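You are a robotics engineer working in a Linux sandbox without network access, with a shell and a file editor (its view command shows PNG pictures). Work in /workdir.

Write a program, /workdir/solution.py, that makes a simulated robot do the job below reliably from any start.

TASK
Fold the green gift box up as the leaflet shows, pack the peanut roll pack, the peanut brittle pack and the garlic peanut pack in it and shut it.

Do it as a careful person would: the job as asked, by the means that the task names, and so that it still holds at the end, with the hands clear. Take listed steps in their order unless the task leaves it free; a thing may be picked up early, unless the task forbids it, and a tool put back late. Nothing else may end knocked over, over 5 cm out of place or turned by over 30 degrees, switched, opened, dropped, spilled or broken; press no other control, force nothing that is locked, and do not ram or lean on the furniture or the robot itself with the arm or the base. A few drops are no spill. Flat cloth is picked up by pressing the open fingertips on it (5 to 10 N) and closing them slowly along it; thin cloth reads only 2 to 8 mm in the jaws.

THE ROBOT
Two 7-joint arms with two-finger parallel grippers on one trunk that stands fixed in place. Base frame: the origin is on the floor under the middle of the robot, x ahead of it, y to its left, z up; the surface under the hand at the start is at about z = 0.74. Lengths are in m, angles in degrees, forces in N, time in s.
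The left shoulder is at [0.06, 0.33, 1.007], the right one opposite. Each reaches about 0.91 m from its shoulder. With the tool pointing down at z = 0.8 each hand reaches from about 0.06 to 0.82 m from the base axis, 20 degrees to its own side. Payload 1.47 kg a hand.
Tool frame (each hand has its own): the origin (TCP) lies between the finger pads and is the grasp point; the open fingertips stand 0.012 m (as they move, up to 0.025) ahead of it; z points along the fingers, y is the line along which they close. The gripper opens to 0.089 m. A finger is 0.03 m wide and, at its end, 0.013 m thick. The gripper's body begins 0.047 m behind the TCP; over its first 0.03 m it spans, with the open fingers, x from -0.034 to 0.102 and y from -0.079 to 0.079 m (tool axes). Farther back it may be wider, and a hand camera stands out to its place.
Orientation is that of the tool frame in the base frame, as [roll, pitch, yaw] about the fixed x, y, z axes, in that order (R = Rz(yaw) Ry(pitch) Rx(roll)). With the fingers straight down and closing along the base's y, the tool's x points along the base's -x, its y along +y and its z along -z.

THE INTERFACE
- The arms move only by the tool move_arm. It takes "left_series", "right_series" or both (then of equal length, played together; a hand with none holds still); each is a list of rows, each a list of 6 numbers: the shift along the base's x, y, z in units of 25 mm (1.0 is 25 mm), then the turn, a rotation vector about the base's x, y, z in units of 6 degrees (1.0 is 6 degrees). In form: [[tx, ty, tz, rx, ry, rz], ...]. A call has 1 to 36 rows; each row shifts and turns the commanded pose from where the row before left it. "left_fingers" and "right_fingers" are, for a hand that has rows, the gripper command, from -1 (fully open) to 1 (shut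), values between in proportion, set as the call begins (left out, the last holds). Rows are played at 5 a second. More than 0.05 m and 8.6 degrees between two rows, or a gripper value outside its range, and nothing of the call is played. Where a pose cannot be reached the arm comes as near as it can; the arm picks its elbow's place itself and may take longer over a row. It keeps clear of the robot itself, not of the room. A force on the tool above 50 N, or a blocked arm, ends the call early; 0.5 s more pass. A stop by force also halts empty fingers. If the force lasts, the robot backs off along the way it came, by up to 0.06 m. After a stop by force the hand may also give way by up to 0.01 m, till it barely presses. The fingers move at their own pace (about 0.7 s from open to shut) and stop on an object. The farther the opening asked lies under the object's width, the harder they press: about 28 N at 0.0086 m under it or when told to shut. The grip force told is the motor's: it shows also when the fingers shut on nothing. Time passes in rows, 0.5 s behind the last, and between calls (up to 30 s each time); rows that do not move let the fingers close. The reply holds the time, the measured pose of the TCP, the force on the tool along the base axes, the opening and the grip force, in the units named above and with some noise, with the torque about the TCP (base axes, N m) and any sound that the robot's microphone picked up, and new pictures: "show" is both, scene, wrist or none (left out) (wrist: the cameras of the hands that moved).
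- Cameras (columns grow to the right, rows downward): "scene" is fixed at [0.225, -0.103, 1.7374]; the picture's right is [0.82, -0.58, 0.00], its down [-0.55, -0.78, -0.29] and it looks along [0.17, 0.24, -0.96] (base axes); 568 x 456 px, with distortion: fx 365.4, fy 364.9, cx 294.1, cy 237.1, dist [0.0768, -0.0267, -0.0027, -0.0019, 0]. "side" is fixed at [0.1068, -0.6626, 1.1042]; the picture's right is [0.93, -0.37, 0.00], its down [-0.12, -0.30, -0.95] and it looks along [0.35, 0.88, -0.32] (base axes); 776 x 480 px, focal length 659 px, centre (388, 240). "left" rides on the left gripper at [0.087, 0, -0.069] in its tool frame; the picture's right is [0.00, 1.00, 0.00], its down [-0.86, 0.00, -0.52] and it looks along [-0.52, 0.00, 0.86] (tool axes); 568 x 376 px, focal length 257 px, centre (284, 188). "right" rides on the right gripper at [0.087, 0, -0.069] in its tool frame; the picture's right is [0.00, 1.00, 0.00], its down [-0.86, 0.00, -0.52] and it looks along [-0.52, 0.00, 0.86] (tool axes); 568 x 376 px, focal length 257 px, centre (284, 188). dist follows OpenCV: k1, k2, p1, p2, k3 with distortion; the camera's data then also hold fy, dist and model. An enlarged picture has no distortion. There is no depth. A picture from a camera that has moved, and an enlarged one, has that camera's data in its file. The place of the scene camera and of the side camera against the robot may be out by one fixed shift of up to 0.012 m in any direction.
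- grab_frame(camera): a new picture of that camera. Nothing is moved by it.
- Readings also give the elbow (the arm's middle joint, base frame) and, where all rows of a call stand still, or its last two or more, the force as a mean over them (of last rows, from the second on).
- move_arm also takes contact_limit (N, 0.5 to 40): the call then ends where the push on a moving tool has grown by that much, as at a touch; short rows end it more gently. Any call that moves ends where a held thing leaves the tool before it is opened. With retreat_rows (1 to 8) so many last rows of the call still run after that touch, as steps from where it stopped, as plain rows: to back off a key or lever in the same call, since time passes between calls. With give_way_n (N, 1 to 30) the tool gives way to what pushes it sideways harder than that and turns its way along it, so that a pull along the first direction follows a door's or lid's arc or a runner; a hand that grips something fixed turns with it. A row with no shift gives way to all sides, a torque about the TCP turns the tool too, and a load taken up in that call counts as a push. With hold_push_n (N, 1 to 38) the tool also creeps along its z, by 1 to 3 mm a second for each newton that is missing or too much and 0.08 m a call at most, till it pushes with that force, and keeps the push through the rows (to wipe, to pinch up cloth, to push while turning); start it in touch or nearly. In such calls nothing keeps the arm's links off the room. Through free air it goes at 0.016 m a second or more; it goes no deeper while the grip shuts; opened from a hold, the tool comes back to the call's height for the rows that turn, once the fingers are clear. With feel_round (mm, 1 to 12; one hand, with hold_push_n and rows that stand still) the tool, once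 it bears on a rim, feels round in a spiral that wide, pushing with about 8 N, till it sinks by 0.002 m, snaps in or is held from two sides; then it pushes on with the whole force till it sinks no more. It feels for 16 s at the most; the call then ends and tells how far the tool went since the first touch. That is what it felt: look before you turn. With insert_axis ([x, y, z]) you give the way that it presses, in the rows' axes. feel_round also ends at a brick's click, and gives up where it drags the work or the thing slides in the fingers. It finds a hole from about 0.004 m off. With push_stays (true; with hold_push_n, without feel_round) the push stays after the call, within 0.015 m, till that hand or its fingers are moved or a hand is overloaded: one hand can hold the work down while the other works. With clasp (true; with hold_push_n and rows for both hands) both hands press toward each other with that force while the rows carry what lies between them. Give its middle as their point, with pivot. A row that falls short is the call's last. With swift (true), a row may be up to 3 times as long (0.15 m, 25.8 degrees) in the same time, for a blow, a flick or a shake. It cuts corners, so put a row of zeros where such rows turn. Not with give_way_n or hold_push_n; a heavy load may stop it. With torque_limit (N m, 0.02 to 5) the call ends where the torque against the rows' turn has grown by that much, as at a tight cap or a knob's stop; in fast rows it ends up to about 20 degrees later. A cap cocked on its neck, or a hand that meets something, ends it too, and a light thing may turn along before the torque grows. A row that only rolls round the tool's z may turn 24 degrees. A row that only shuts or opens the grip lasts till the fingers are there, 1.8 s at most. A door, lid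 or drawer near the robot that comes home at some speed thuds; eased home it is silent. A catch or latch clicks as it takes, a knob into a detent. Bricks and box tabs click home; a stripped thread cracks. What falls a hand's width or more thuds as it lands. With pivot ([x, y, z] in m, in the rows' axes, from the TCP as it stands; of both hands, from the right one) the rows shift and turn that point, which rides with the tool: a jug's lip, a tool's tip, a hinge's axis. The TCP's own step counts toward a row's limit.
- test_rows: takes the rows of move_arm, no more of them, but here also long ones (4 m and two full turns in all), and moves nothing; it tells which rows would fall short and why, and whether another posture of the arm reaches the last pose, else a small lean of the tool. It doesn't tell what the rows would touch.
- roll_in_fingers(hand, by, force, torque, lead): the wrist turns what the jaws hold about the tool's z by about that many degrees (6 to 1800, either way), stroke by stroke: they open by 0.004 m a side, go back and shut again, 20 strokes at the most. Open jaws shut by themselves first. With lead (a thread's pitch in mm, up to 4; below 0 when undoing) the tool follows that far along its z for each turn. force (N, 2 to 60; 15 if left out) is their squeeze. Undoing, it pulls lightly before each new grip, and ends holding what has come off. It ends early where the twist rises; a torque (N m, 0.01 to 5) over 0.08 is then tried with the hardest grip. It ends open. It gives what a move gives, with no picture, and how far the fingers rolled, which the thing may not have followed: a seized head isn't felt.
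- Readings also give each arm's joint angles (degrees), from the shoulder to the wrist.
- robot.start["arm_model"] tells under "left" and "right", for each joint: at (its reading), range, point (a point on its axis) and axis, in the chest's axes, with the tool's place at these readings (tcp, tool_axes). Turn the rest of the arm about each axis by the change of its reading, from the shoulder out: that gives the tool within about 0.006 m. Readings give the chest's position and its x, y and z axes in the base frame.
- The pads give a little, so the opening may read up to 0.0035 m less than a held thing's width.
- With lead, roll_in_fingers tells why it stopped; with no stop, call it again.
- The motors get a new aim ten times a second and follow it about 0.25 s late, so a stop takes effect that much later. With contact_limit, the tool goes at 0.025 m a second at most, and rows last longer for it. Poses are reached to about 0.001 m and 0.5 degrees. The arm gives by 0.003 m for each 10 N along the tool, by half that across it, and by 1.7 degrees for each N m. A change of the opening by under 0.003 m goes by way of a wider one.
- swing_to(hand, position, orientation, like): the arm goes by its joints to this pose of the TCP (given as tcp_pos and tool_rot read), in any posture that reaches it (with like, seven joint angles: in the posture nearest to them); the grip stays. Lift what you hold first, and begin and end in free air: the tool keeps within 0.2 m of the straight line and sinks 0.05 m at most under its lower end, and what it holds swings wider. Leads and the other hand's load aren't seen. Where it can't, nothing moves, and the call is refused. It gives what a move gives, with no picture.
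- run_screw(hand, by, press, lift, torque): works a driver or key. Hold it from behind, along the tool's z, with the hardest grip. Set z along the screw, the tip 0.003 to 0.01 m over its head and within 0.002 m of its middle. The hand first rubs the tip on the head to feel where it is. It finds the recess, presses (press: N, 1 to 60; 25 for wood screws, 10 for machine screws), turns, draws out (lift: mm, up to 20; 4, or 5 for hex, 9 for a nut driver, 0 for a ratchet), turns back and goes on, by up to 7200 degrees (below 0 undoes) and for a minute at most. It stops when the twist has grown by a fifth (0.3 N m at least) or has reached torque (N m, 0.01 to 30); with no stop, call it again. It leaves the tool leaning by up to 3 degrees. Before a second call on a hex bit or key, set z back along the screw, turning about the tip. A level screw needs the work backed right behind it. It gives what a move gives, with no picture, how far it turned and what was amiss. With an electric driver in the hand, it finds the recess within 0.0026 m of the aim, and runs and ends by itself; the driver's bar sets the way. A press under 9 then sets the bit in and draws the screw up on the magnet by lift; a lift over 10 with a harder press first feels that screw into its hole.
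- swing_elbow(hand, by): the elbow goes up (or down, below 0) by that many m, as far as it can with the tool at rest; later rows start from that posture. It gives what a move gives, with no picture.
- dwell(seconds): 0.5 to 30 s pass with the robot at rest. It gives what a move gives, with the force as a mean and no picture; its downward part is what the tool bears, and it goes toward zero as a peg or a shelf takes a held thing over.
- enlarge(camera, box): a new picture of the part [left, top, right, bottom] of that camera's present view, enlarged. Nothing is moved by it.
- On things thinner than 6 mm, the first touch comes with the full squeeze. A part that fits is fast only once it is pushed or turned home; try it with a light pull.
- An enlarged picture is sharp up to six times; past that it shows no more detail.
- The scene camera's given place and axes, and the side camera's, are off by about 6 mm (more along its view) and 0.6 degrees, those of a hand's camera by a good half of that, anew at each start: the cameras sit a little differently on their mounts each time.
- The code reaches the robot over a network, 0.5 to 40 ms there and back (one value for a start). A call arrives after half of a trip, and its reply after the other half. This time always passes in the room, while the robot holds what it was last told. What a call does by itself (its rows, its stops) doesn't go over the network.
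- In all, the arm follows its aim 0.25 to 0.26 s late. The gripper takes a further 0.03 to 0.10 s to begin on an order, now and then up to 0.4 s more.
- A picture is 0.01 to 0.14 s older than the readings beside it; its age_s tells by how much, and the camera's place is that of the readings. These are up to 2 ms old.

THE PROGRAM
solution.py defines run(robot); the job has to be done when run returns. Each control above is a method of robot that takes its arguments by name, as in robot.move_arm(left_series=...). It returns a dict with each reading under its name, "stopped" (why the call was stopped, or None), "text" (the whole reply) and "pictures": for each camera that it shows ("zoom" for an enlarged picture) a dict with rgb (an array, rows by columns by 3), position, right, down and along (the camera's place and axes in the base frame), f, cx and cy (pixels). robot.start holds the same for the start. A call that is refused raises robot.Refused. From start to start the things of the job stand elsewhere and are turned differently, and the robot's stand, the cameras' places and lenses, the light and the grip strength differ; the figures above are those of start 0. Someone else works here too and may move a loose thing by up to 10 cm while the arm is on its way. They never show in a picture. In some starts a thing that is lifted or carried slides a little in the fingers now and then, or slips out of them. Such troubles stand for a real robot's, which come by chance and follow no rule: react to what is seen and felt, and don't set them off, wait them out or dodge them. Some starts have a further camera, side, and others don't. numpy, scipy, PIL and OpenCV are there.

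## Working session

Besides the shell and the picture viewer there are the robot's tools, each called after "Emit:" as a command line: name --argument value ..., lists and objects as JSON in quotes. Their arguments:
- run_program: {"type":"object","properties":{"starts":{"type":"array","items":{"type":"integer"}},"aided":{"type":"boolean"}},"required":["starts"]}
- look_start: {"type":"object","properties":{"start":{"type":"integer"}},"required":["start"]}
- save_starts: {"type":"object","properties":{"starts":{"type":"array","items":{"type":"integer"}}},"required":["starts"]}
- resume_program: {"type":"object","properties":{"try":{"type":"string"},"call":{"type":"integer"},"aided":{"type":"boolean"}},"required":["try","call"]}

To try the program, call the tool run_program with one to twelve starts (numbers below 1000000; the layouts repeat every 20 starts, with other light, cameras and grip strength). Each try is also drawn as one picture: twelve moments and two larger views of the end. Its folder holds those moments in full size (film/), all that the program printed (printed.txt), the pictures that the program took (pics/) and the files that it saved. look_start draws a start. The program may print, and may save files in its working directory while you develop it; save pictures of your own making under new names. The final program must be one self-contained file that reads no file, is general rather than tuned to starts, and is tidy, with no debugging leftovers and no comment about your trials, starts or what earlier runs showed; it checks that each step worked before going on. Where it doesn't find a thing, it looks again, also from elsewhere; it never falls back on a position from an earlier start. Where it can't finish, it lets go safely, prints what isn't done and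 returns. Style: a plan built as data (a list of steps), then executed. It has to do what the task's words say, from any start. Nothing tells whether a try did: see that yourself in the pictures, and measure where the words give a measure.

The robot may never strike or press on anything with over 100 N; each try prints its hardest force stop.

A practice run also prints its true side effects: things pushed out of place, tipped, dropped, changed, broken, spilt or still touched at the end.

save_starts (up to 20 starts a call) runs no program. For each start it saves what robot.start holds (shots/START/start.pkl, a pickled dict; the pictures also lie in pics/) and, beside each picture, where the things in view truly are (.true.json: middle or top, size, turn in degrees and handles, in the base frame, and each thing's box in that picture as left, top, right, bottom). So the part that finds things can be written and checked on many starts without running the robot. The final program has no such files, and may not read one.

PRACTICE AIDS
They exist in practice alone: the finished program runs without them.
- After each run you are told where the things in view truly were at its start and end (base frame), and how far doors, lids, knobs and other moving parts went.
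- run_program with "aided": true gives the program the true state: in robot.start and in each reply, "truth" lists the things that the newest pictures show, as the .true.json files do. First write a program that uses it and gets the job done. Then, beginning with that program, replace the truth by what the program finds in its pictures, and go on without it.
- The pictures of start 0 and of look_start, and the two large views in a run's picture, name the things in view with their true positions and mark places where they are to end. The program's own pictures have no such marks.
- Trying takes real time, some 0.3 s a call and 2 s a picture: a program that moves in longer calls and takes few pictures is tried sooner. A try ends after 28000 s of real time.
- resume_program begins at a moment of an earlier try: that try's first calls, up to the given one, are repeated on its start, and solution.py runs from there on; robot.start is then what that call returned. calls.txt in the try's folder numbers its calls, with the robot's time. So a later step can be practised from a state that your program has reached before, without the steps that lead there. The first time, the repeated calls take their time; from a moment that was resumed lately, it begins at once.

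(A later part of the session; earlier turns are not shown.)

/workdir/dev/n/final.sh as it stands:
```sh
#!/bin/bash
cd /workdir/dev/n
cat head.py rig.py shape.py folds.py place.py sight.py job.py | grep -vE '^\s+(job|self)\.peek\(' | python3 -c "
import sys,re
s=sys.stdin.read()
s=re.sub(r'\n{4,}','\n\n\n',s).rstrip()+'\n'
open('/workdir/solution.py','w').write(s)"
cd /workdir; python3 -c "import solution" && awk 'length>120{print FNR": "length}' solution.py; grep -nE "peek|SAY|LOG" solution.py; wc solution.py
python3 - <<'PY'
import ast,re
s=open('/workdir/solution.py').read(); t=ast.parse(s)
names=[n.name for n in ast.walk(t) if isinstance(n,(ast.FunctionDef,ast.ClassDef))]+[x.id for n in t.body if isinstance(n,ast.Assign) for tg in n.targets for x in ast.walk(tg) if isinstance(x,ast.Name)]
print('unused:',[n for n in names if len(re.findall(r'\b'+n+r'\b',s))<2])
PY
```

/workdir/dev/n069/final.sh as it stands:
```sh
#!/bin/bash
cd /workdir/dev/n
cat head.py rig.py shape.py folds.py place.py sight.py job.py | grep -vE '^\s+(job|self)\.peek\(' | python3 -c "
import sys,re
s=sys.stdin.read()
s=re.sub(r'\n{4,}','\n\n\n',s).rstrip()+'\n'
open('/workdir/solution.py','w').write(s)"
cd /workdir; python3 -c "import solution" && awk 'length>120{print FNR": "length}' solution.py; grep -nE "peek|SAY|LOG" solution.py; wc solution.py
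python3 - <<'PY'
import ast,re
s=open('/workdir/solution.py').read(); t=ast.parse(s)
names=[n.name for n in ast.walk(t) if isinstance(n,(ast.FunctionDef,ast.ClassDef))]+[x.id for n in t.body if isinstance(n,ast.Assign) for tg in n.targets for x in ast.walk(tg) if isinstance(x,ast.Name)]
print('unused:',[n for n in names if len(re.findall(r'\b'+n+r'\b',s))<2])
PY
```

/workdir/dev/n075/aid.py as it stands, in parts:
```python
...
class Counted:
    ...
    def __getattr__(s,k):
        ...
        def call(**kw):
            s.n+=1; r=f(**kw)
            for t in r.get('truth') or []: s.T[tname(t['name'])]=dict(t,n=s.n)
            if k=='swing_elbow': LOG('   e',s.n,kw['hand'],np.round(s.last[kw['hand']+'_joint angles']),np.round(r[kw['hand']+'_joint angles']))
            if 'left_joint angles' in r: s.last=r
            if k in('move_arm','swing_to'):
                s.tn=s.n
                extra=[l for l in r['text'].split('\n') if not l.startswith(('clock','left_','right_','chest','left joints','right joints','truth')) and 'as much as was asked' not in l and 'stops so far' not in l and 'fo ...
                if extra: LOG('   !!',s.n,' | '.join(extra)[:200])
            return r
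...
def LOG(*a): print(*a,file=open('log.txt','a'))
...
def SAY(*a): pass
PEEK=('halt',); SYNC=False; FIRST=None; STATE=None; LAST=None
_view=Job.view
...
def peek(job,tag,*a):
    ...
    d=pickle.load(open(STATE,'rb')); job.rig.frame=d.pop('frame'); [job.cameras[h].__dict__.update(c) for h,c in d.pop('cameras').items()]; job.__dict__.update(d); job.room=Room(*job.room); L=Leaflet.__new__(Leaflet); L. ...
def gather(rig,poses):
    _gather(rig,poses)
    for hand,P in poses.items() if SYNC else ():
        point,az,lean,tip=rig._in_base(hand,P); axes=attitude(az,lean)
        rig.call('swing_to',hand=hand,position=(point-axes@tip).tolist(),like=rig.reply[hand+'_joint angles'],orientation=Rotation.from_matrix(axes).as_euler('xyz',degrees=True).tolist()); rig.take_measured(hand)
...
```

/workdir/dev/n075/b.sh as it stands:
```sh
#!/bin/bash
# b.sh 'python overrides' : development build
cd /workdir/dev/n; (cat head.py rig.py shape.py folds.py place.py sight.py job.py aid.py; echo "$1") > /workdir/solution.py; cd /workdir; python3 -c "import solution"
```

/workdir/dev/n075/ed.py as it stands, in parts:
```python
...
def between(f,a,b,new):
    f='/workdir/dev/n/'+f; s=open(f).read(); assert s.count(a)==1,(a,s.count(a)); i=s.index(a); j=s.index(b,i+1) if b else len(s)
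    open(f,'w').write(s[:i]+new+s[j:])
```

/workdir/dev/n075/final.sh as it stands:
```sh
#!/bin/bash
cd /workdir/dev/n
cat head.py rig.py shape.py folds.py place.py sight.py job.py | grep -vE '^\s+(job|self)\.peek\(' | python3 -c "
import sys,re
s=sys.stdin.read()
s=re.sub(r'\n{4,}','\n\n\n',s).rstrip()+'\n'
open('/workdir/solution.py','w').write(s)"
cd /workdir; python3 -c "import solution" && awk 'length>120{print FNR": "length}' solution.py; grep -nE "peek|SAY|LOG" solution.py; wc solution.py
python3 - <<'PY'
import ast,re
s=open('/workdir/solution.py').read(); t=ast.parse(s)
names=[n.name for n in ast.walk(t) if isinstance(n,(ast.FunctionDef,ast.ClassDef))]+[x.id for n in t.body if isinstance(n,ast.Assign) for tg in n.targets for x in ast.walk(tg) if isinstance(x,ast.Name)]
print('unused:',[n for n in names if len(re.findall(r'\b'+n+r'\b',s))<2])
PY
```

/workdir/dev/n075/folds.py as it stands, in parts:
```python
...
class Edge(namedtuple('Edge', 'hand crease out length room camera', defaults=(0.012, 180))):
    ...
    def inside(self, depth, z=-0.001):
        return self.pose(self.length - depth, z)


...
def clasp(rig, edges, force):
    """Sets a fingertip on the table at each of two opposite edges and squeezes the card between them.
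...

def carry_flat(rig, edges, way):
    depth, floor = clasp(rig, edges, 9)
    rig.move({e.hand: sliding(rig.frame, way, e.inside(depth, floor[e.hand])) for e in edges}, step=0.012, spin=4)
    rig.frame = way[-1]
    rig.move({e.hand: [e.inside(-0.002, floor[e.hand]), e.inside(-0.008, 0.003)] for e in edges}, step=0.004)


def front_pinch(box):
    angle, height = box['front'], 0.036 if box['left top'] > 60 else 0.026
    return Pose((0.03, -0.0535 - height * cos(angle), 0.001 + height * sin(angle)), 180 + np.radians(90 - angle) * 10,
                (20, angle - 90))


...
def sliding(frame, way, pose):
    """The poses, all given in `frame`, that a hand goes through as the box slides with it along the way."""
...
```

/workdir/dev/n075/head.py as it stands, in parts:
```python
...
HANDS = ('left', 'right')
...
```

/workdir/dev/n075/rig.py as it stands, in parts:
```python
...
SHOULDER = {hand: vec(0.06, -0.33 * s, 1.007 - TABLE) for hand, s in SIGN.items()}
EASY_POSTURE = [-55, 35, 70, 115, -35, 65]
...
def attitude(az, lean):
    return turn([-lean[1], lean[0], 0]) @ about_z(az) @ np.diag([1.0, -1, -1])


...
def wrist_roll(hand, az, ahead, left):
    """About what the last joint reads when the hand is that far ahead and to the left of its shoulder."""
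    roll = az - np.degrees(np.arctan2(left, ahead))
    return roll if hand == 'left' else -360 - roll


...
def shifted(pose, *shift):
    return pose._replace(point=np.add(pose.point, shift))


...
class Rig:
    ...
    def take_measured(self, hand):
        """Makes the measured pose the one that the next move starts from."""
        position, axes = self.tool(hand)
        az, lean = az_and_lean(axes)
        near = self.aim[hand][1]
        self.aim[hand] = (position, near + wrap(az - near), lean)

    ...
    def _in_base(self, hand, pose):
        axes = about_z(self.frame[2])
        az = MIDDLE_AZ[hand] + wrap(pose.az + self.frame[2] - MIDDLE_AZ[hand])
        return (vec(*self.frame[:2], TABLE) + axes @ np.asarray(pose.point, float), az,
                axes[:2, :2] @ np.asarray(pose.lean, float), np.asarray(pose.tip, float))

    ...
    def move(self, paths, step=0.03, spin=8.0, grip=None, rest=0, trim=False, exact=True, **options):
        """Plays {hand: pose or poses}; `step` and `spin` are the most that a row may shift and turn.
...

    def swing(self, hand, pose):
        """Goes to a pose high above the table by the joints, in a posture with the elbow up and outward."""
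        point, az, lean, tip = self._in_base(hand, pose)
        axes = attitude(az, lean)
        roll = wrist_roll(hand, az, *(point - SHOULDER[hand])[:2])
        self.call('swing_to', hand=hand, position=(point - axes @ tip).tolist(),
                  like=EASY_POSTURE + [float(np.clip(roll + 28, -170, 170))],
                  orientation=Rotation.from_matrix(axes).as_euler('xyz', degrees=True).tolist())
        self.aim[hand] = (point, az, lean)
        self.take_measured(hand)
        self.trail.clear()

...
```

```bash
cd /workdir; python3 - <<'E'
import sys
sys.path.insert(0,'/workdir/dev/n'); from ed import *
between('folds.py','def carry_flat(','def front_pinch','''def carry_flat(rig, edges, way):
    """Slides the blank along; the fingertips lift its edges a little, so that they do not rub on the table."""
    depth, floor = clasp(rig, edges, 9)
    lifted = {e.hand: e.inside(depth, floor[e.hand] + 0.003) for e in edges}
    rig.move(lifted, step=0.001)
    job.peek('carry lifted')
    rig.move({hand: sliding(rig.frame, way, pose) for hand, pose in lifted.items()}, step=0.012, spin=4)
    rig.frame = way[-1]
    rig.move({e.hand: [e.inside(-0.002, floor[e.hand] + 0.003), e.inside(-0.008, 0.004)] for e in edges}, step=0.004)


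'''.replace("    job.peek('carry lifted')\n",""))
between('rig.py','    def swing(self','    def gather(','''    def swing(self, hand, pose, tries=3):
        """Goes to a pose high above the table by the joints, in a posture with the elbow up and outward."""
        point, az, lean, tip = self._in_base(hand, pose)
        axes = attitude(az, lean)
        roll = wrist_roll(hand, az, *(point - SHOULDER[hand])[:2])
        try:
            self.call('swing_to', hand=hand, position=(point - axes @ tip).tolist(),
                      like=EASY_POSTURE + [float(np.clip(roll + 28, -170, 170))],
                      orientation=Rotation.from_matrix(axes).as_euler('xyz', degrees=True).tolist())
        except Halt:
            if tries == 1:
                raise
            return self.swing(hand, shifted(pose, 0, 0, 0.015), tries - 1)
        self.aim[hand] = (point, az, lean)
        self.take_measured(hand)
        self.trail.clear()

''')
sub('aid.py',("            s.n+=1; r=f(**kw)\n","""            s.n+=1
            try: r=f(**kw)
            except s.Refused as e: LOG('   !!',s.n,'REFUSED',k,kw.get('hand'),np.round(kw.get('position',0),3).tolist(),np.round(kw.get('orientation',0)),e,*[np.round(s.last[h+'_joint angles']) for h in HANDS]); raise
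            if k=='move_arm' and FORCES: LOG('   f',s.n,*[np.round(r[h+'_ft_force']) for h in HANDS])
"""),("PEEK=('halt',); SYNC","FORCES=False; PEEK=('halt',); SYNC"))
E
dev/n/b.sh "PEEK=('halt',); SYNC=False; CYCLES=0; FORCES=True; LAST='raise the front wall'"
```

```text
(no output)
```

Emit:
run_program --starts '[1012,1020,72,1021,1008,1013]' --aided true

```text
start 1012: the program ran to its end; ended at 78 s after 36 calls; force stops 0; side effects: none; picture: runs/076_start1012/film.png
truly, at the start (base frame, m): green gift box middle [0.438, 0.211, 0.741], turned 27.0 degrees; peanut roll pack middle [0.51, -0.123, 0.754], turned 129.0 degrees; green gift box inside top [0.436, 0.214, 0.742], turned 27.0 degrees; peanut brittle pack middle [0.445, -0.172, 0.754], turned 126.0 degrees; garlic peanut pack middle [0.38, -0.222, 0.754], turned 123.0 degrees; green gift box front wall middle [0.476, 0.138, 0.741], turned to 0.0 degrees (shut 90.0, open 0.0); green gift box right outer wall middle [0.547, 0.267, 0.741], turned to -0.0 degrees (shut 90.0, open 0.0); green gift box right front ear middle [0.577, 0.192, 0.741], turned to -0.0 degrees (shut 90.0, open 0.0); green gift box right wall top middle [0.574, 0.281, 0.741], turned to -0.0 degrees (shut 90.0, open 0.0); green gift box back wall middle [0.4, 0.284, 0.741], turned to -0.0 degrees (shut 90.0, open 0.0); green gift box right back ear middle [0.503, 0.335, 0.741], turned to -0.0 degrees (shut 90.0, open 0.0); green gift box right inner wall middle [0.601, 0.295, 0.741], turned to 0.0 degrees (shut 90.0, open 0.0); green gift box left front ear middle [0.374, 0.087, 0.741], turned to -0.0 degrees (shut 90.0, open 0.0); green gift box left outer wall middle [0.33, 0.155, 0.741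], turned to -0.0 degrees (shut 90.0, open 0.0); snack tray middle [0.445, -0.172, 0.746], turned 127.0 degrees; green gift box left back ear middle [0.3, 0.229, 0.741], turned to -0.0 degrees (shut 90.0, open 0.0)
truly, at the end (base frame, m): green gift box middle [0.42, 0.12, 0.741], turned -30.0 degrees; peanut roll pack middle [0.51, -0.123, 0.754], turned 129.0 degrees; green gift box inside top [0.422, 0.124, 0.742], turned -30.0 degrees; peanut brittle pack middle [0.445, -0.172, 0.754], turned 126.0 degrees; garlic peanut pack middle [0.38, -0.222, 0.754], turned 123.0 degrees; green gift box lid middle [0.501, 0.261, 0.741], turned to 0.4 degrees (shut 90.0, open 0.0); green gift box left front ear middle [0.28, 0.108, 0.741], turned to 0.1 degrees (shut 90.0, open 0.0); green gift box back wall middle [0.461, 0.191, 0.741], turned to -0.0 degrees (shut 90.0, open 0.0); green gift box tuck flap middle [0.54, 0.328, 0.742], turned to 0.2 degrees (shut 90.0, open 0.0); green gift box front wall middle [0.379, 0.049, 0.741], turned to -0.0 degrees (shut 90.0, open 0.0); green gift box left lid wing middle [0.41, 0.316, 0.741], turned to 0.0 degrees (shut 90.0, open 0.0); green gift box right lid wing middle [0.594, 0.209, 0.741], turned to 0.0 degrees (shut 90.0, open 0.0); green gift box left back ear middle [0.361, 0.247, 0.741], turned to 0.1 degrees (shut 90.0, open 0.0); green gift box right back ear middle [0.559, 0.132, 0.741], turned to 0.1 degrees (shut 90.0, open 0.0); green gift box left outer wall middle [0.314, 0.181, 0.741], turned to 0.0 degrees (shut 90.0, open 0.0); gift box leaflet middle [0.748, 0.346, 0.873], turned -93.0 degrees
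truly, parts that move: green gift box front wall turns from 90 (shut) to 0 (open) degrees: 0 at the start, 0 to 0 on the way, -0 at the end; green gift box right outer wall turns from 90 (shut) to 0 (open) degrees: -0 at the start, -0 to 0.1 on the way, 0 at the end; green gift box right front ear turns from 90 (shut) to 0 (open) degrees: -0 at the start, -0 to -0 on the way, 0 at the end; green gift box right wall top turns from 90 (shut) to 0 (open) degrees: -0 at the start, -0 to -0 on the way, -0 at the end; green gift box back wall turns from 90 (shut) to 0 (open) degrees: -0 at the start, -0 to -0 on the way, -0 at the end; green gift box right back ear turns from 90 (shut) to 0 (open) degrees: -0 at the start, -0 to 0.1 on the way, 0.1 at the end; green gift box right inner wall turns from 90 (shut) to 0 (open) degrees: 0 at the start, 0 to 0 on the way, -0 at the end; green gift box left front ear turns from 90 (shut) to 0 (open) degrees: -0 at the start, -0 to 0.1 on the way, 0.1 at the end
END 36 t=78 real=118

start 1020: the program ran to its end; ended at 77 s after 36 calls; force stops 0; side effects: none; picture: runs/076_start1020/film.png
truly, at the start (base frame, m): green gift box middle [0.473, 0.224, 0.741], turned 19.0 degrees; peanut roll pack middle [0.395, -0.055, 0.754], turned -162.0 degrees; green gift box inside top [0.472, 0.228, 0.742], turned 19.0 degrees; peanut brittle pack middle [0.417, -0.134, 0.754], turned -165.0 degrees; garlic peanut pack middle [0.439, -0.213, 0.754], turned -168.0 degrees; green gift box left outer wall middle [0.358, 0.184, 0.741], turned to -0.0 degrees (shut 90.0, open 0.0); green gift box left front ear middle [0.392, 0.11, 0.741], turned to -0.0 degrees (shut 90.0, open 0.0); green gift box front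 wall middle [0.5, 0.147, 0.741], turned to 0.0 degrees (shut 90.0, open 0.0); green gift box left wall top middle [0.329, 0.173, 0.741], turned to 0.0 degrees (shut 90.0, open 0.0); green gift box left back ear middle [0.338, 0.262, 0.741], turned to 0.0 degrees (shut 90.0, open 0.0); green gift box back wall middle [0.446, 0.302, 0.741], turned to -0.0 degrees (shut 90.0, open 0.0); green gift box left inner wall middle [0.3, 0.163, 0.741], turned to 0.0 degrees (shut 90.0, open 0.0); snack tray middle [0.417, -0.134, 0.746], turned -164.0 degrees; green gift box right outer wall middle [0.588, 0.265, 0.741], turned to -0.0 degrees (shut 90.0, open 0.0); green gift box left lid wing middle [0.318, 0.344, 0.741], turned to 0.0 degrees (shut 90.0, open 0.0); green gift box right front ear middle [0.607, 0.186, 0.741], turned to -0.0 degrees (shut 90.0, open 0.0)
truly, at the end (base frame, m): green gift box middle [0.448, 0.16, 0.741], turned -40.0 degrees; peanut roll pack middle [0.395, -0.055, 0.754], turned -162.0 degrees; green gift box inside top [0.451, 0.163, 0.742], turned -40.0 degrees; peanut brittle pack middle [0.417, -0.134, 0.754], turned -165.0 degrees; garlic peanut pack middle [0.439, -0.213, 0.754], turned -168.0 degrees; green gift box lid middle [0.553, 0.285, 0.741], turned to 0.5 degrees (shut 90.0, open 0.0); green gift box back wall middle [0.501, 0.223, 0.741], turned to -0.0 degrees (shut 90.0, open 0.0); green gift box front wall middle [0.396, 0.098, 0.741], turned to -0.0 degrees (shut 90.0, open 0.0); green gift box left lid wing middle [0.473, 0.354, 0.741], turned to -0.0 degrees (shut 90.0, open 0.0); green gift box left front ear middle [0.309, 0.172, 0.741], turned to 0.0 degrees (shut 90.0, open 0.0); green gift box tuck flap middle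 [0.603, 0.344, 0.742], turned to -0.0 degrees (shut 90.0, open 0.0); green gift box left back ear middle [0.412, 0.295, 0.741], turned to 0.0 degrees (shut 90.0, open 0.0); green gift box right lid wing middle [0.635, 0.217, 0.741], turned to 0.0 degrees (shut 90.0, open 0.0); green gift box right back ear middle [0.587, 0.148, 0.741], turned to 0.1 degrees (shut 90.0, open 0.0); green gift box left outer wall middle [0.355, 0.239, 0.741], turned to 0.0 degrees (shut 90.0, open 0.0); gift box leaflet middle [0.81, 0.287, 0.873], turned -86.0 degrees
truly, parts that move: green gift box left outer wall turns from 90 (shut) to 0 (open) degrees: -0 at the start, -0 to -0 on the way, 0 at the end; green gift box left front ear turns from 90 (shut) to 0 (open) degrees: -0 at the start, -0 to -0 on the way, 0 at the end; green gift box front wall turns from 90 (shut) to 0 (open) degrees: 0 at the start, 0 to 0 on the way, -0 at the end; green gift box left wall top turns from 90 (shut) to 0 (open) degrees: 0 at the start, 0 to 0 on the way, 0 at the end; green gift box left back ear turns from 90 (shut) to 0 (open) degrees: 0 at the start, 0 to 0 on the way, 0 at the end; green gift box back wall turns from 90 (shut) to 0 (open) degrees: -0 at the start, -0 to -0 on the way, -0 at the end; green gift box left inner wall turns from 90 (shut) to 0 (open) degrees: 0 at the start, 0 to 0 on the way, 0 at the end; green gift box right outer wall turns from 90 (shut) to 0 (open) degrees: -0 at the start, -0 to 0.1 on the way, 0 at the end
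END 36 t=77 real=123

start 72: the program ran to its end; ended at 79 s after 36 calls; force stops 0; side effects: none; picture: runs/076_start72/film.png
truly, at the start (base frame, m): green gift box middle [0.438, 0.211, 0.741], turned 27.0 degrees; peanut roll pack middle [0.51, -0.123, 0.754], turned 129.0 degrees; green gift box inside top [0.436, 0.214, 0.742], turned 27.0 degrees; peanut brittle pack middle [0.445, -0.172, 0.754], turned 126.0 degrees; garlic peanut pack middle [0.38, -0.222, 0.754], turned 123.0 degrees; snack tray middle [0.445, -0.172, 0.746], turned 127.0 degrees; gift box leaflet middle [0.746, 0.346, 0.873], turned -93.0 degrees; green gift box right wall top middle [0.574, 0.281, 0.741], turned to -0.0 degrees (shut 90.0, open 0.0); green gift box right inner wall middle [0.601, 0.295, 0.741], turned to 0.0 degrees (shut 90.0, open 0.0); green gift box right outer wall middle [0.547, 0.267, 0.741], turned to -0.0 degrees (shut 90.0, open 0.0); green gift box right back ear middle [0.503, 0.335, 0.741], turned to -0.0 degrees (shut 90.0, open 0.0); green gift box right front ear middle [0.577, 0.192, 0.741], turned to -0.0 degrees (shut 90.0, open 0.0); green gift box right lid wing middle [0.457, 0.406, 0.741], turned to -0.0 degrees (shut 90.0, open 0.0); green gift box back wall middle [0.4, 0.284, 0.741], turned to -0.0 degrees (shut 90.0, open 0.0); large pastry sheet middle [0.694, -0.17, 0.756]; green gift box front wall middle [0.476, 0.138, 0.741], turned to 0.0 degrees (shut 90.0, open 0.0)
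truly, at the end (base frame, m): green gift box middle [0.42, 0.121, 0.741], turned -30.0 degrees; peanut roll pack middle [0.51, -0.123, 0.754], turned 129.0 degrees; green gift box inside top [0.422, 0.124, 0.742], turned -30.0 degrees; peanut brittle pack middle [0.445, -0.172, 0.754], turned 126.0 degrees; garlic peanut pack middle [0.38, -0.222, 0.754], turned 123.0 degrees; green gift box lid middle [0.502, 0.261, 0.741], turned to 0.4 degrees (shut 90.0, open 0.0); green gift box left front ear middle [0.28, 0.109, 0.741], turned to 0.1 degrees (shut 90.0, open 0.0); green gift box back wall middle [0.461, 0.192, 0.741], turned to 0.0 degrees (shut 90.0, open 0.0); green gift box tuck flap middle [0.541, 0.329, 0.742], turned to 0.1 degrees (shut 90.0, open 0.0); green gift box front wall middle [0.378, 0.05, 0.741], turned to -0.0 degrees (shut 90.0, open 0.0); green gift box left lid wing middle [0.411, 0.316, 0.741], turned to -0.0 degrees (shut 90.0, open 0.0); green gift box right lid wing middle [0.594, 0.209, 0.741], turned to 0.0 degrees (shut 90.0, open 0.0); green gift box left back ear middle [0.362, 0.248, 0.741], turned to 0.0 degrees (shut 90.0, open 0.0); green gift box right back ear middle [0.559, 0.132, 0.741], turned to 0.0 degrees (shut 90.0, open 0.0); green gift box left outer wall middle [0.314, 0.182, 0.741], turned to 0.0 degrees (shut 90.0, open 0.0); gift box leaflet middle [0.746, 0.346, 0.873], turned -93.0 degrees
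truly, parts that move: green gift box right wall top turns from 90 (shut) to 0 (open) degrees: -0 at the start, -0 to -0 on the way, -0 at the end; green gift box right inner wall turns from 90 (shut) to 0 (open) degrees: 0 at the start, 0 to 0 on the way, 0 at the end; green gift box right outer wall turns from 90 (shut) to 0 (open) degrees: -0 at the start, -0 to 0.1 on the way, 0 at the end; green gift box right back ear turns from 90 (shut) to 0 (open) degrees: -0 at the start, -0 to -0 on the way, 0 at the end; green gift box right front ear turns from 90 (shut) to 0 (open) degrees: -0 at the start, -0 to -0 on the way, 0 at the end; green gift box right lid wing turns from 90 (shut) to 0 (open) degrees: -0 at the start, -0 to -0 on the way, 0 at the end; green gift box back wall turns from 90 (shut) to 0 (open) degrees: -0 at the start, -0 to -0 on the way, 0 at the end; green gift box front wall turns from 90 (shut) to 0 (open) degrees: 0 at the start, 0 to 0 on the way, -0 at the end
END 36 t=79 real=122

start 1021: the program ran to its end; ended at 111 s after 55 calls; force stops 0; side effects: none; picture: runs/076_start1021/film.png
truly, at the start (base frame, m): green gift box middle [0.328, 0.211, 0.741], turned -109.0 degrees; peanut roll pack middle [0.349, -0.26, 0.754], turned -21.0 degrees; green gift box inside top [0.332, 0.21, 0.742], turned -109.0 degrees; peanut brittle pack middle [0.381, -0.184, 0.754], turned -24.0 degrees; garlic peanut pack middle [0.414, -0.109, 0.754], turned -27.0 degrees; large pastry sheet middle [0.694, -0.17, 0.756]; snack tray middle [0.381, -0.184, 0.746], turned -23.0 degrees; blue pastry board middle [0.73, -0.17, 0.748], turned -90.0 degrees; green gift box back wall middle [0.405, 0.185, 0.741], turned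 to -0.0 degrees (shut 90.0, open 0.0); green gift box lid middle [0.482, 0.159, 0.741], turned to -0.0 degrees (shut 90.0, open 0.0); green gift box left back ear middle [0.441, 0.293, 0.741], turned to 0.0 degrees (shut 90.0, open 0.0); green gift box left lid wing middle [0.518, 0.259, 0.741], turned to 0.0 degrees (shut 90.0, open 0.0); green gift box right back ear middle [0.367, 0.077, 0.741], turned to 0.0 degrees (shut 90.0, open 0.0); green gift box left outer wall middle [0.367, 0.327, 0.741], turned to -0.0 degrees (shut 90.0, open 0.0); green gift box right lid wing middle [0.449, 0.058, 0.741], turned to 0.0 degrees (shut 90.0, open 0.0); green gift box tuck flap middle [0.555, 0.133, 0.741], turned to -0.0 degrees (shut 90.0, open 0.0)
truly, at the end (base frame, m): green gift box middle [0.42, 0.12, 0.741], turned -35.0 degrees; peanut roll pack middle [0.349, -0.26, 0.754], turned -21.0 degrees; green gift box inside top [0.422, 0.124, 0.742], turned -35.0 degrees; peanut brittle pack middle [0.381, -0.184, 0.754], turned -24.0 degrees; garlic peanut pack middle [0.414, -0.109, 0.754], turned -27.0 degrees; green gift box lid middle [0.513, 0.254, 0.741], turned to 0.2 degrees (shut 90.0, open 0.0); green gift box back wall middle [0.467, 0.188, 0.741], turned to -0.0 degrees (shut 90.0, open 0.0); green gift box left front ear middle [0.28, 0.12, 0.741], turned to 0.0 degrees (shut 90.0, open 0.0); green gift box front wall middle [0.373, 0.053, 0.741], turned to -0.0 degrees (shut 90.0, open 0.0); green gift box tuck flap middle [0.557, 0.318, 0.741], turned to 0.0 degrees (shut 90.0, open 0.0); green gift box left lid wing middle [0.426, 0.316, 0.741], turned to 0.1 degrees (shut 90.0, open 0.0); green gift box right lid wing middle [0.601, 0.195,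 0.741], turned to 0.0 degrees (shut 90.0, open 0.0); green gift box left back ear middle [0.372, 0.252, 0.741], turned to 1.1 degrees (shut 90.0, open 0.0); gift box leaflet middle [0.755, 0.3, 0.873], turned -86.0 degrees; green gift box right back ear middle [0.559, 0.121, 0.742], turned to 1.3 degrees (shut 90.0, open 0.0); green gift box left outer wall middle [0.32, 0.19, 0.741], turned to 0.1 degrees (shut 90.0, open 0.0)
truly, parts that move: green gift box back wall turns from 90 (shut) to 0 (open) degrees: -0 at the start, -0 to -0 on the way, -0 at the end; green gift box lid turns from 90 (shut) to 0 (open) degrees: -0 at the start, -0 to 0.6 on the way, 0.2 at the end; green gift box left back ear turns from 90 (shut) to 0 (open) degrees: 0 at the start, 0 to 2.8 on the way, 1.1 at the end; green gift box left lid wing turns from 90 (shut) to 0 (open) degrees: 0 at the start, 0 to 0.1 on the way, 0.1 at the end; green gift box right back ear turns from 90 (shut) to 0 (open) degrees: 0 at the start, 0 to 1.4 on the way, 1.3 at the end; green gift box left outer wall turns from 90 (shut) to 0 (open) degrees: -0 at the start, -0 to 0.1 on the way, 0.1 at the end; green gift box right lid wing turns from 90 (shut) to 0 (open) degrees: 0 at the start, 0 to 0 on the way, 0 at the end; green gift box tuck flap turns from 90 (shut) to 0 (open) degrees: -0 at the start, -0 to -0 on the way, 0 at the end
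END 55 t=111 real=171

start 1008: the program ran to its end; ended at 71 s after 32 calls; force stops 0; side effects: none; picture: runs/076_start1008/film.png
truly, at the start (base frame, m): green gift box middle [0.563, 0.14, 0.741], turned -26.0 degrees; peanut roll pack middle [0.61, -0.249, 0.754], turned 152.0 degrees; green gift box inside top [0.564, 0.144, 0.742], turned -26.0 degrees; peanut brittle pack middle [0.569, -0.32, 0.754], turned 149.0 degrees; garlic peanut pack middle [0.527, -0.391, 0.754], turned 146.0 degrees; green gift box left front ear middle [0.425, 0.118, 0.741], turned to -0.0 degrees (shut 90.0, open 0.0); green gift box left wall top middle [0.426, 0.207, 0.741], turned to 0.0 degrees (shut 90.0, open 0.0); green gift box left inner wall middle [0.398, 0.221, 0.741], turned to 0.0 degrees (shut 90.0, open 0.0); green gift box left outer wall middle [0.453, 0.194, 0.741], turned to -0.0 degrees (shut 90.0, open 0.0); green gift box front wall middle [0.527, 0.067, 0.741], turned to 0.0 degrees (shut 90.0, open 0.0); green gift box left back ear middle [0.496, 0.263, 0.741], turned to 0.0 degrees (shut 90.0, open 0.0); snack tray middle [0.569, -0.32, 0.746], turned 150.0 degrees; green gift box back wall middle [0.599, 0.214, 0.741], turned to -0.0 degrees (shut 90.0, open 0.0); green gift box left lid wing middle [0.54, 0.334, 0.741], turned to 0.0 degrees (shut 90.0, open 0.0); green gift box right front ear middle [0.63, 0.017, 0.741], turned to -0.0 degrees (shut 90.0, open 0.0)
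truly, at the end (base frame, m): green gift box middle [0.479, 0.111, 0.741], turned -50.0 degrees; peanut roll pack middle [0.61, -0.249, 0.754], turned 152.0 degrees; green gift box inside top [0.482, 0.113, 0.742], turned -50.0 degrees; peanut brittle pack middle [0.569, -0.32, 0.754], turned 149.0 degrees; garlic peanut pack middle [0.527, -0.391, 0.754], turned 146.0 degrees; green gift box lid middle [0.604, 0.215, 0.741], turned to 0.3 degrees (shut 90.0, open 0.0); green gift box left lid wing middle [0.537, 0.297, 0.741], turned to 0.0 degrees (shut 90.0, open 0.0); green gift box front wall middle [0.416, 0.058, 0.741], turned to -0.0 degrees (shut 90.0, open 0.0); green gift box back wall middle [0.542, 0.163, 0.741], turned to -0.0 degrees (shut 90.0, open 0.0); green gift box left back ear middle [0.467, 0.25, 0.741], turned to 0.1 degrees (shut 90.0, open 0.0); green gift box tuck flap middle [0.663, 0.265, 0.742], turned to 0.0 degrees (shut 90.0, open 0.0); green gift box left front ear middle [0.344, 0.147, 0.741], turned to 0.0 degrees (shut 90.0, open 0.0); green gift box right front ear middle [0.49, -0.029, 0.741], turned to 0.1 degrees (shut 90.0, open 0.0); green gift box right lid wing middle [0.673, 0.135, 0.741], turned to 0.0 degrees (shut 90.0, open 0.0); green gift box left outer wall middle [0.4, 0.204, 0.741], turned to 0.0 degrees (shut 90.0, open 0.0); green gift box left wall top middle [0.381, 0.228, 0.741], turned to -0.0 degrees (shut 90.0, open 0.0)
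truly, parts that move: green gift box left front ear turns from 90 (shut) to 0 (open) degrees: -0 at the start, -0 to -0 on the way, 0 at the end; green gift box left wall top turns from 90 (shut) to 0 (open) degrees: 0 at the start, 0 to 0 on the way, -0 at the end; green gift box left inner wall turns from 90 (shut) to 0 (open) degrees: 0 at the start, 0 to 0 on the way, 0 at the end; green gift box left outer wall turns from 90 (shut) to 0 (open) degrees: -0 at the start, -0 to -0 on the way, 0 at the end; green gift box front wall turns from 90 (shut) to 0 (open) degrees: 0 at the start, 0 to 0 on the way, -0 at the end; green gift box left back ear turns from 90 (shut) to 0 (open) degrees: 0 at the start, 0 to 0.1 on the way, 0.1 at the end; green gift box back wall turns from 90 (shut) to 0 (open) degrees: -0 at the start, -0 to -0 on the way, -0 at the end; green gift box left lid wing turns from 90 (shut) to 0 (open) degrees: 0 at the start, 0 to 0 on the way, 0 at the end
END 32 t=71 real=102

start 1013: the program ran to its end; ended at 73 s after 35 calls; force stops 0; side effects: none; picture: runs/076_start1013/film.png
truly, at the start (base frame, m): green gift box middle [0.382, -0.005, 0.741], turned -121.0 degrees; peanut roll pack middle [0.512, -0.275, 0.755], turned 113.0 degrees; green gift box inside top [0.385, -0.007, 0.742], turned -121.0 degrees; peanut brittle pack middle [0.435, -0.304, 0.755], turned 110.0 degrees; garlic peanut pack middle [0.358, -0.333, 0.755], turned 107.0 degrees; green gift box left back ear middle [0.51, 0.051, 0.741], turned to -0.0 degrees (shut 90.0, open 0.0); green gift box left outer wall middle [0.445, 0.099, 0.741], turned to 0.0 degrees (shut 90.0, open 0.0); green gift box back wall middle [0.452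, -0.048, 0.741], turned to 0.0 degrees (shut 90.0, open 0.0); green gift box left wall top middle [0.461, 0.126, 0.741], turned to 0.0 degrees (shut 90.0, open 0.0); green gift box left lid wing middle [0.577, 0.0, 0.741], turned to -0.0 degrees (shut 90.0, open 0.0); green gift box left inner wall middle [0.477, 0.151, 0.741], turned to 0.0 degrees (shut 90.0, open 0.0); green gift box lid middle [0.521, -0.09, 0.741], turned to -0.1 degrees (shut 90.0, open 0.0); green gift box left front ear middle [0.373, 0.135, 0.741], turned to 0.0 degrees (shut 90.0, open 0.0); green gift box front wall middle [0.312, 0.038, 0.741], turned to 0.0 degrees (shut 90.0, open 0.0); green gift box right back ear middle [0.391, -0.144, 0.741], turned to -0.0 degrees (shut 90.0, open 0.0); green gift box right outer wall middle [0.318, -0.109, 0.741], turned to -0.0 degrees (shut 90.0, open 0.0)
truly, at the end (base frame, m): green gift box middle [0.44, 0.0, 0.741], turned -30.0 degrees; peanut roll pack middle [0.512, -0.275, 0.754], turned 113.0 degrees; green gift box inside top [0.442, 0.003, 0.742], turned -30.0 degrees; peanut brittle pack middle [0.435, -0.304, 0.754], turned 110.0 degrees; garlic peanut pack middle [0.358, -0.333, 0.754], turned 107.0 degrees; green gift box lid middle [0.521, 0.141, 0.741], turned to 0.0 degrees (shut 90.0, open 0.0); green gift box back wall middle [0.481, 0.071, 0.741], turned to -0.0 degrees (shut 90.0, open 0.0); green gift box left front ear middle [0.301, -0.013, 0.741], turned to 0.0 degrees (shut 90.0, open 0.0); green gift box tuck flap middle [0.56, 0.209, 0.741], turned to 0.0 degrees (shut 90.0, open 0.0); green gift box front wall middle [0.399, -0.071, 0.741], turned to 0.0 degrees (shut 90.0, open 0.0); green gift box right lid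 wing middle [0.614, 0.089, 0.741], turned to 0.0 degrees (shut 90.0, open 0.0); green gift box left lid wing middle [0.43, 0.195, 0.741], turned to 0.0 degrees (shut 90.0, open 0.0); gift box leaflet middle [0.771, 0.078, 0.873], turned -89.0 degrees; green gift box left back ear middle [0.381, 0.127, 0.742], turned to 1.3 degrees (shut 90.0, open 0.0); green gift box right back ear middle [0.579, 0.013, 0.741], turned to 0.9 degrees (shut 90.0, open 0.0); green gift box left outer wall middle [0.334, 0.061, 0.741], turned to 0.0 degrees (shut 90.0, open 0.0)
truly, parts that move: green gift box left back ear turns from 90 (shut) to 0 (open) degrees: -0 at the start, -0 to 1.3 on the way, 1.3 at the end; green gift box left outer wall turns from 90 (shut) to 0 (open) degrees: 0 at the start, 0 to 0 on the way, 0 at the end; green gift box back wall turns from 90 (shut) to 0 (open) degrees: 0 at the start, 0 to 0 on the way, -0 at the end; green gift box left wall top turns from 90 (shut) to 0 (open) degrees: 0 at the start, 0 to 0 on the way, 0 at the end; green gift box left lid wing turns from 90 (shut) to 0 (open) degrees: -0 at the start, -0 to -0 on the way, 0 at the end; green gift box left inner wall turns from 90 (shut) to 0 (open) degrees: 0 at the start, 0 to 0 on the way, 0 at the end; green gift box lid turns from 90 (shut) to 0 (open) degrees: -0.1 at the start, -0.1 to 0 on the way, 0 at the end; green gift box left front ear turns from 90 (shut) to 0 (open) degrees: 0 at the start, 0 to 0 on the way, 0 at the end
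END 35 t=73 real=112
```

```bash
cd /workdir; grep -h "moved" runs/076*/log.txt | cut -c1-110; python3 - <<'E'
import sys
sys.path.insert(0,'/workdir/dev/n'); from ed import *
sub('folds.py',("    rig.move({e.hand: [e.inside(-0.002, floor[e.hand] + 0.003), e.inside(-0.008, 0.004)] for e in edges}, step=0.004)\n",
"""    rig.move({e.hand: [e.inside(depth, floor[e.hand]), e.inside(-0.002, floor[e.hand]), e.inside(-0.008, 0.003)]
              for e in edges}, step=0.002)
"""))
E
dev/n/final.sh; cp solution.py dev/solution077.py
```

```text
 > 32 look q0.99 [479. 110. -50.] moved [-0.5 -0.9] -0  |  E[ 1.  -0.8] -0  
 > 36 look q0.99 [421. 119. -30.] moved [ 0.7 -0.2] -0  |  E[ 0.7 -0.2] -0  
 > 35 look q0.99 [440.   0. -30.] moved [-0.5  0.1] 0  |  E[-0.5  0.1] 0  
 > 36 look q0.99 [449. 161. -40.] moved [-1.5 -0.2] -0  |  E[0.1 1. ] -0  
 > 38 look q0.99 [348. 189. -75.] moved [ 0.5 -1.9] 0  |  E[ 0.8 -1. ] 0  
 > 55 look q0.99 [420. 119. -35.] moved [ 0.2 -0.7] 0  |  E[ 0.2 -0.7] 0  
 > 36 look q0.99 [419. 121. -30.] moved [-0.9  0. ] -0  |  E[-0.4 -0.8] -0  
 1785 10436 86647 solution.py
unused: ['run']
```

Emit:
run_program --starts '[1024,1025,1026,1027,1028,1029,1030,1031,1032,1034,1036,1040]'

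```text
start 1024: the program ran to its end; ended at 1087 s after 509 calls; force stops 0; side effects: none; picture: runs/077_start1024/film.png
truly, at the start (base frame, m): green gift box middle [0.463, 0.094, 0.741], turned -110.0 degrees; peanut roll pack middle [0.532, -0.246, 0.754], turned 95.0 degrees; green gift box inside top [0.467, 0.092, 0.742], turned -110.0 degrees; peanut brittle pack middle [0.45, -0.25, 0.754], turned 92.0 degrees; garlic peanut pack middle [0.368, -0.255, 0.754], turned 89.0 degrees; snack tray middle [0.45, -0.25, 0.746], turned 93.0 degrees; green gift box front wall middle [0.386, 0.122, 0.741], turned to 0.0 degrees (shut 90.0, open 0.0); green gift box back wall middle [0.54, 0.065, 0.741], turned to -0.0 degrees (shut 90.0, open 0.0); green gift box right outer wall middle [0.421, -0.021, 0.741], turned to -0.0 degrees (shut 90.0, open 0.0); green gift box left outer wall middle [0.505, 0.208, 0.741], turned to -0.0 degrees (shut 90.0, open 0.0); green gift box right front ear middle [0.348, 0.014, 0.741], turned to -0.0 degrees (shut 90.0, open 0.0); green gift box left front ear middle [0.426, 0.228, 0.741], turned to -0.0 degrees (shut 90.0, open 0.0); green gift box right back ear middle [0.499, -0.041, 0.741], turned to 0.0 degrees (shut 90.0, open 0.0); green gift box left back ear middle [0.577, 0.173, 0.741], turned to 0.0 degrees (shut 90.0, open 0.0); green gift box right wall top middle [0.41, -0.05, 0.741], turned to 0.0 degrees (shut 90.0, open 0.0); green gift box left wall top middle [0.515, 0.237, 0.741], turned to 0.0 degrees (shut 90.0, open 0.0)
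truly, at the end (base frame, m): green gift box middle [0.468, 0.051, 0.741], turned -83.0 degrees; peanut roll pack middle [0.471, 0.107, 0.752], turned -174.0 degrees; green gift box inside top [0.472, 0.051, 0.742], turned -83.0 degrees; peanut brittle pack middle [0.475, 0.067, 0.752], turned -174.0 degrees; garlic peanut pack middle [0.481, 0.008, 0.752], turned -175.0 degrees; green gift box left wall top middle [0.457, 0.141, 0.798], turned to 86.4 degrees (shut 90.0, open 0.0); green gift box right wall top middle [0.48, -0.04, 0.798], turned to 84.7 degrees (shut 90.0, open 0.0); green gift box left back ear middle [0.49, 0.145, 0.77], turned to 89.4 degrees (shut 90.0, open 0.0); green gift box left lid wing middle [0.464, 0.136, 0.774], turned to 89.8 degrees (shut 90.0, open 0.0); green gift box lid middle [0.475, 0.051, 0.796], turned to 97.4 degrees (shut 90.0, open 0.0); green gift box left inner wall middle [0.458, 0.138, 0.77], turned to 92.8 degrees (shut 90.0, open 0.0); green gift box left outer wall middle [0.457, 0.143, 0.77], turned to 89.5 degrees (shut 90.0, open 0.0); green gift box front wall middle [0.416, 0.044, 0.769], turned to 90.6 degrees (shut 90.0, open 0.0); green gift box tuck flap middle [0.42, 0.045, 0.768], turned to 81.5 degrees (shut 90.0, open 0.0); green gift box right front ear middle [0.45, -0.043, 0.768], turned to 89.5 degrees (shut 90.0, open 0.0); green gift box back wall middle [0.524, 0.058, 0.769], turned to 84.8 degrees (shut 90.0, open 0.0)
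truly, parts that move: green gift box front wall turns from 90 (shut) to 0 (open) degrees: 0 at the start, 0 to 148.8 on the way, 90.6 at the end; green gift box back wall turns from 90 (shut) to 0 (open) degrees: -0 at the start, -0 to 149.4 on the way, 84.8 at the end; green gift box right outer wall turns from 90 (shut) to 0 (open) degrees: -0 at the start, -2.7 to 90.5 on the way, 89.6 at the end; green gift box left outer wall turns from 90 (shut) to 0 (open) degrees: -0 at the start, -0.2 to 93.1 on the way, 89.5 at the end; green gift box right front ear turns from 90 (shut) to 0 (open) degrees: -0 at the start, -9.2 to 162.3 on the way, 89.5 at the end; green gift box left front ear turns from 90 (shut) to 0 (open) degrees: -0 at the start, -9.2 to 150.2 on the way, 89.5 at the end; green gift box right back ear turns from 90 (shut) to 0 (open) degrees: 0 at the start, -11.3 to 156.2 on the way, 89.4 at the end; green gift box left back ear turns from 90 (shut) to 0 (open) degrees: 0 at the start, -11.3 to 147.9 on the way, 89.4 at the end
The box is folded, packed and shut.

start 1025: the program ran to its end; ended at 1056 s after 495 calls; force stops 0; side effects: none; picture: runs/077_start1025/film.png
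truly, at the start (base frame, m): green gift box middle [0.468, 0.118, 0.741], turned -73.0 degrees; peanut roll pack middle [0.457, -0.369, 0.754], turned -22.0 degrees; green gift box inside top [0.472, 0.119, 0.742], turned -73.0 degrees; peanut brittle pack middle [0.491, -0.294, 0.754], turned -25.0 degrees; garlic peanut pack middle [0.524, -0.219, 0.754], turned -28.0 degrees; green gift box front wall middle [0.39, 0.095, 0.741], turned to 0.0 degrees (shut 90.0, open 0.0); green gift box left outer wall middle [0.433, 0.235, 0.741], turned to -0.0 degrees (shut 90.0, open 0.0); green gift box back wall middle [0.547, 0.141, 0.741], turned to -0.0 degrees (shut 90.0, open 0.0); green gift box left front ear middle [0.358, 0.205, 0.741], turned to -0.0 degrees (shut 90.0, open 0.0); green gift box left wall top middle [0.424, 0.265, 0.741], turned to 0.0 degrees (shut 90.0, open 0.0); green gift box left back ear middle [0.512, 0.251, 0.741], turned to 0.0 degrees (shut 90.0, open 0.0); green gift box right outer wall middle [0.503, 0.001, 0.741], turned to -0.0 degrees (shut 90.0, open 0.0); green gift box right front ear middle [0.423, -0.014, 0.741], turned to -0.0 degrees (shut 90.0, open 0.0); green gift box left inner wall middle [0.416, 0.294, 0.741], turned to 0.0 degrees (shut 90.0, open 0.0); green gift box right back ear middle [0.577, 0.031, 0.741], turned to 0.0 degrees (shut 90.0, open 0.0); green gift box right wall top middle [0.511, -0.028, 0.741], turned to 0.0 degrees (shut 90.0, open 0.0)
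truly, at the end (base frame, m): green gift box middle [0.479, 0.055, 0.741], turned -85.0 degrees; peanut roll pack middle [0.484, 0.108, 0.752], turned -175.0 degrees; green gift box inside top [0.483, 0.056, 0.742], turned -85.0 degrees; peanut brittle pack middle [0.488, 0.068, 0.752], turned 5.0 degrees; garlic peanut pack middle [0.494, 0.007, 0.752], turned 6.0 degrees; green gift box left wall top middle [0.471, 0.146, 0.798], turned to 86.5 degrees (shut 90.0, open 0.0); green gift box right wall top middle [0.488, -0.036, 0.798], turned to 85.0 degrees (shut 90.0, open 0.0); green gift box left back ear middle [0.503, 0.149, 0.77], turned to 89.4 degrees (shut 90.0, open 0.0); green gift box left lid wing middle [0.477, 0.141, 0.774], turned to 89.0 degrees (shut 90.0, open 0.0); green gift box lid middle [0.485, 0.056, 0.796], turned to 97.2 degrees (shut 90.0, open 0.0); green gift box left inner wall middle [0.471, 0.143, 0.77], turned to 92.8 degrees (shut 90.0, open 0.0); green gift box left outer wall middle [0.47, 0.148, 0.77], turned to 89.5 degrees (shut 90.0, open 0.0); green gift box front wall middle [0.424, 0.05, 0.769], turned to 86.8 degrees (shut 90.0, open 0.0); green gift box right front ear middle [0.456, -0.039, 0.769], turned to 89.4 degrees (shut 90.0, open 0.0); green gift box tuck flap middle [0.431, 0.051, 0.768], turned to 81.7 degrees (shut 90.0, open 0.0); green gift box back wall middle [0.535, 0.06, 0.769], turned to 85.0 degrees (shut 90.0, open 0.0)
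truly, parts that move: green gift box front wall turns from 90 (shut) to 0 (open) degrees: 0 at the start, 0 to 148.5 on the way, 86.8 at the end; green gift box left outer wall turns from 90 (shut) to 0 (open) degrees: -0 at the start, -0.1 to 93 on the way, 89.5 at the end; green gift box back wall turns from 90 (shut) to 0 (open) degrees: -0 at the start, -0.1 to 149.6 on the way, 85 at the end; green gift box left front ear turns from 90 (shut) to 0 (open) degrees: -0 at the start, -8.8 to 148.1 on the way, 89.4 at the end; green gift box left wall top turns from 90 (shut) to 0 (open) degrees: 0 at the start, -3.1 to 88.1 on the way, 86.5 at the end; green gift box left back ear turns from 90 (shut) to 0 (open) degrees: 0 at the start, -12 to 154.7 on the way, 89.4 at the end; green gift box right outer wall turns from 90 (shut) to 0 (open) degrees: -0 at the start, -0.1 to 90.5 on the way, 89.5 at the end; green gift box right front ear turns from 90 (shut) to 0 (open) degrees: -0 at the start, -8.8 to 144.8 on the way, 89.4 at the end
The box is folded, packed and shut.

start 1026: the program ran to its end; ended at 1113 s after 497 calls; force stops 0; side effects: none; picture: runs/077_start1026/film.png
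truly, at the start (base frame, m): green gift box middle [0.429, 0.165, 0.741], turned -49.0 degrees; peanut roll pack middle [0.375, -0.108, 0.754], turned -148.0 degrees; green gift box inside top [0.432, 0.167, 0.742], turned -49.0 degrees; peanut brittle pack middle [0.415, -0.179, 0.754], turned -151.0 degrees; garlic peanut pack middle [0.456, -0.25, 0.754], turned -154.0 degrees; snack tray middle [0.415, -0.179, 0.746], turned -150.0 degrees; green gift box front wall middle [0.368, 0.111, 0.741], turned to 0.0 degrees (shut 90.0, open 0.0); green gift box back wall middle [0.491, 0.219, 0.741], turned to -0.0 degrees (shut 90.0, open 0.0); green gift box right outer wall middle [0.51, 0.073, 0.741], turned to -0.0 degrees (shut 90.0, open 0.0); green gift box right front ear middle [0.444, 0.026, 0.741], turned to -0.0 degrees (shut 90.0, open 0.0); green gift box right back ear middle [0.565, 0.131, 0.741], turned to 0.0 degrees (shut 90.0, open 0.0); green gift box left outer wall middle [0.349, 0.256, 0.741], turned to -0.0 degrees (shut 90.0, open 0.0); green gift box right wall top middle [0.53, 0.05, 0.741], turned to 0.0 degrees (shut 90.0, open 0.0); green gift box left front ear middle [0.293, 0.198, 0.741], turned to -0.0 degrees (shut 90.0, open 0.0); green gift box left back ear middle [0.414, 0.303, 0.741], turned to 0.0 degrees (shut 90.0, open 0.0); green gift box left wall top middle [0.328, 0.279, 0.741], turned to 0.0 degrees (shut 90.0, open 0.0)
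truly, at the end (base frame, m): green gift box middle [0.491, 0.068, 0.741], turned -84.0 degrees; peanut roll pack middle [0.492, 0.121, 0.752], turned 6.0 degrees; green gift box inside top [0.495, 0.068, 0.742], turned -84.0 degrees; peanut brittle pack middle [0.496, 0.08, 0.752], turned 6.0 degrees; garlic peanut pack middle [0.502, 0.021, 0.752], turned 4.0 degrees; green gift box left wall top middle [0.482, 0.159, 0.798], turned to 86.3 degrees (shut 90.0, open 0.0); green gift box right wall top middle [0.501, -0.023, 0.798], turned to 87.3 degrees (shut 90.0, open 0.0); green gift box left back ear middle [0.514, 0.162, 0.769], turned to 89.4 degrees (shut 90.0, open 0.0); green gift box lid middle [0.496, 0.069, 0.796], turned to 96.0 degrees (shut 90.0, open 0.0); green gift box left lid wing middle [0.487, 0.153, 0.775], turned to 90.3 degrees (shut 90.0, open 0.0); green gift box front wall middle [0.439, 0.062, 0.769], turned to 90.9 degrees (shut 90.0, open 0.0); green gift box tuck flap middle [0.442, 0.063, 0.768], turned to 83.1 degrees (shut 90.0, open 0.0); green gift box left inner wall middle [0.482, 0.156, 0.77], turned to 93.0 degrees (shut 90.0, open 0.0); green gift box left outer wall middle [0.482, 0.161, 0.77], turned to 89.5 degrees (shut 90.0, open 0.0); green gift box right front ear middle [0.472, -0.026, 0.767], turned to 89.5 degrees (shut 90.0, open 0.0); green gift box right lid wing middle [0.505, -0.017, 0.775], turned to 88.6 degrees (shut 90.0, open 0.0)
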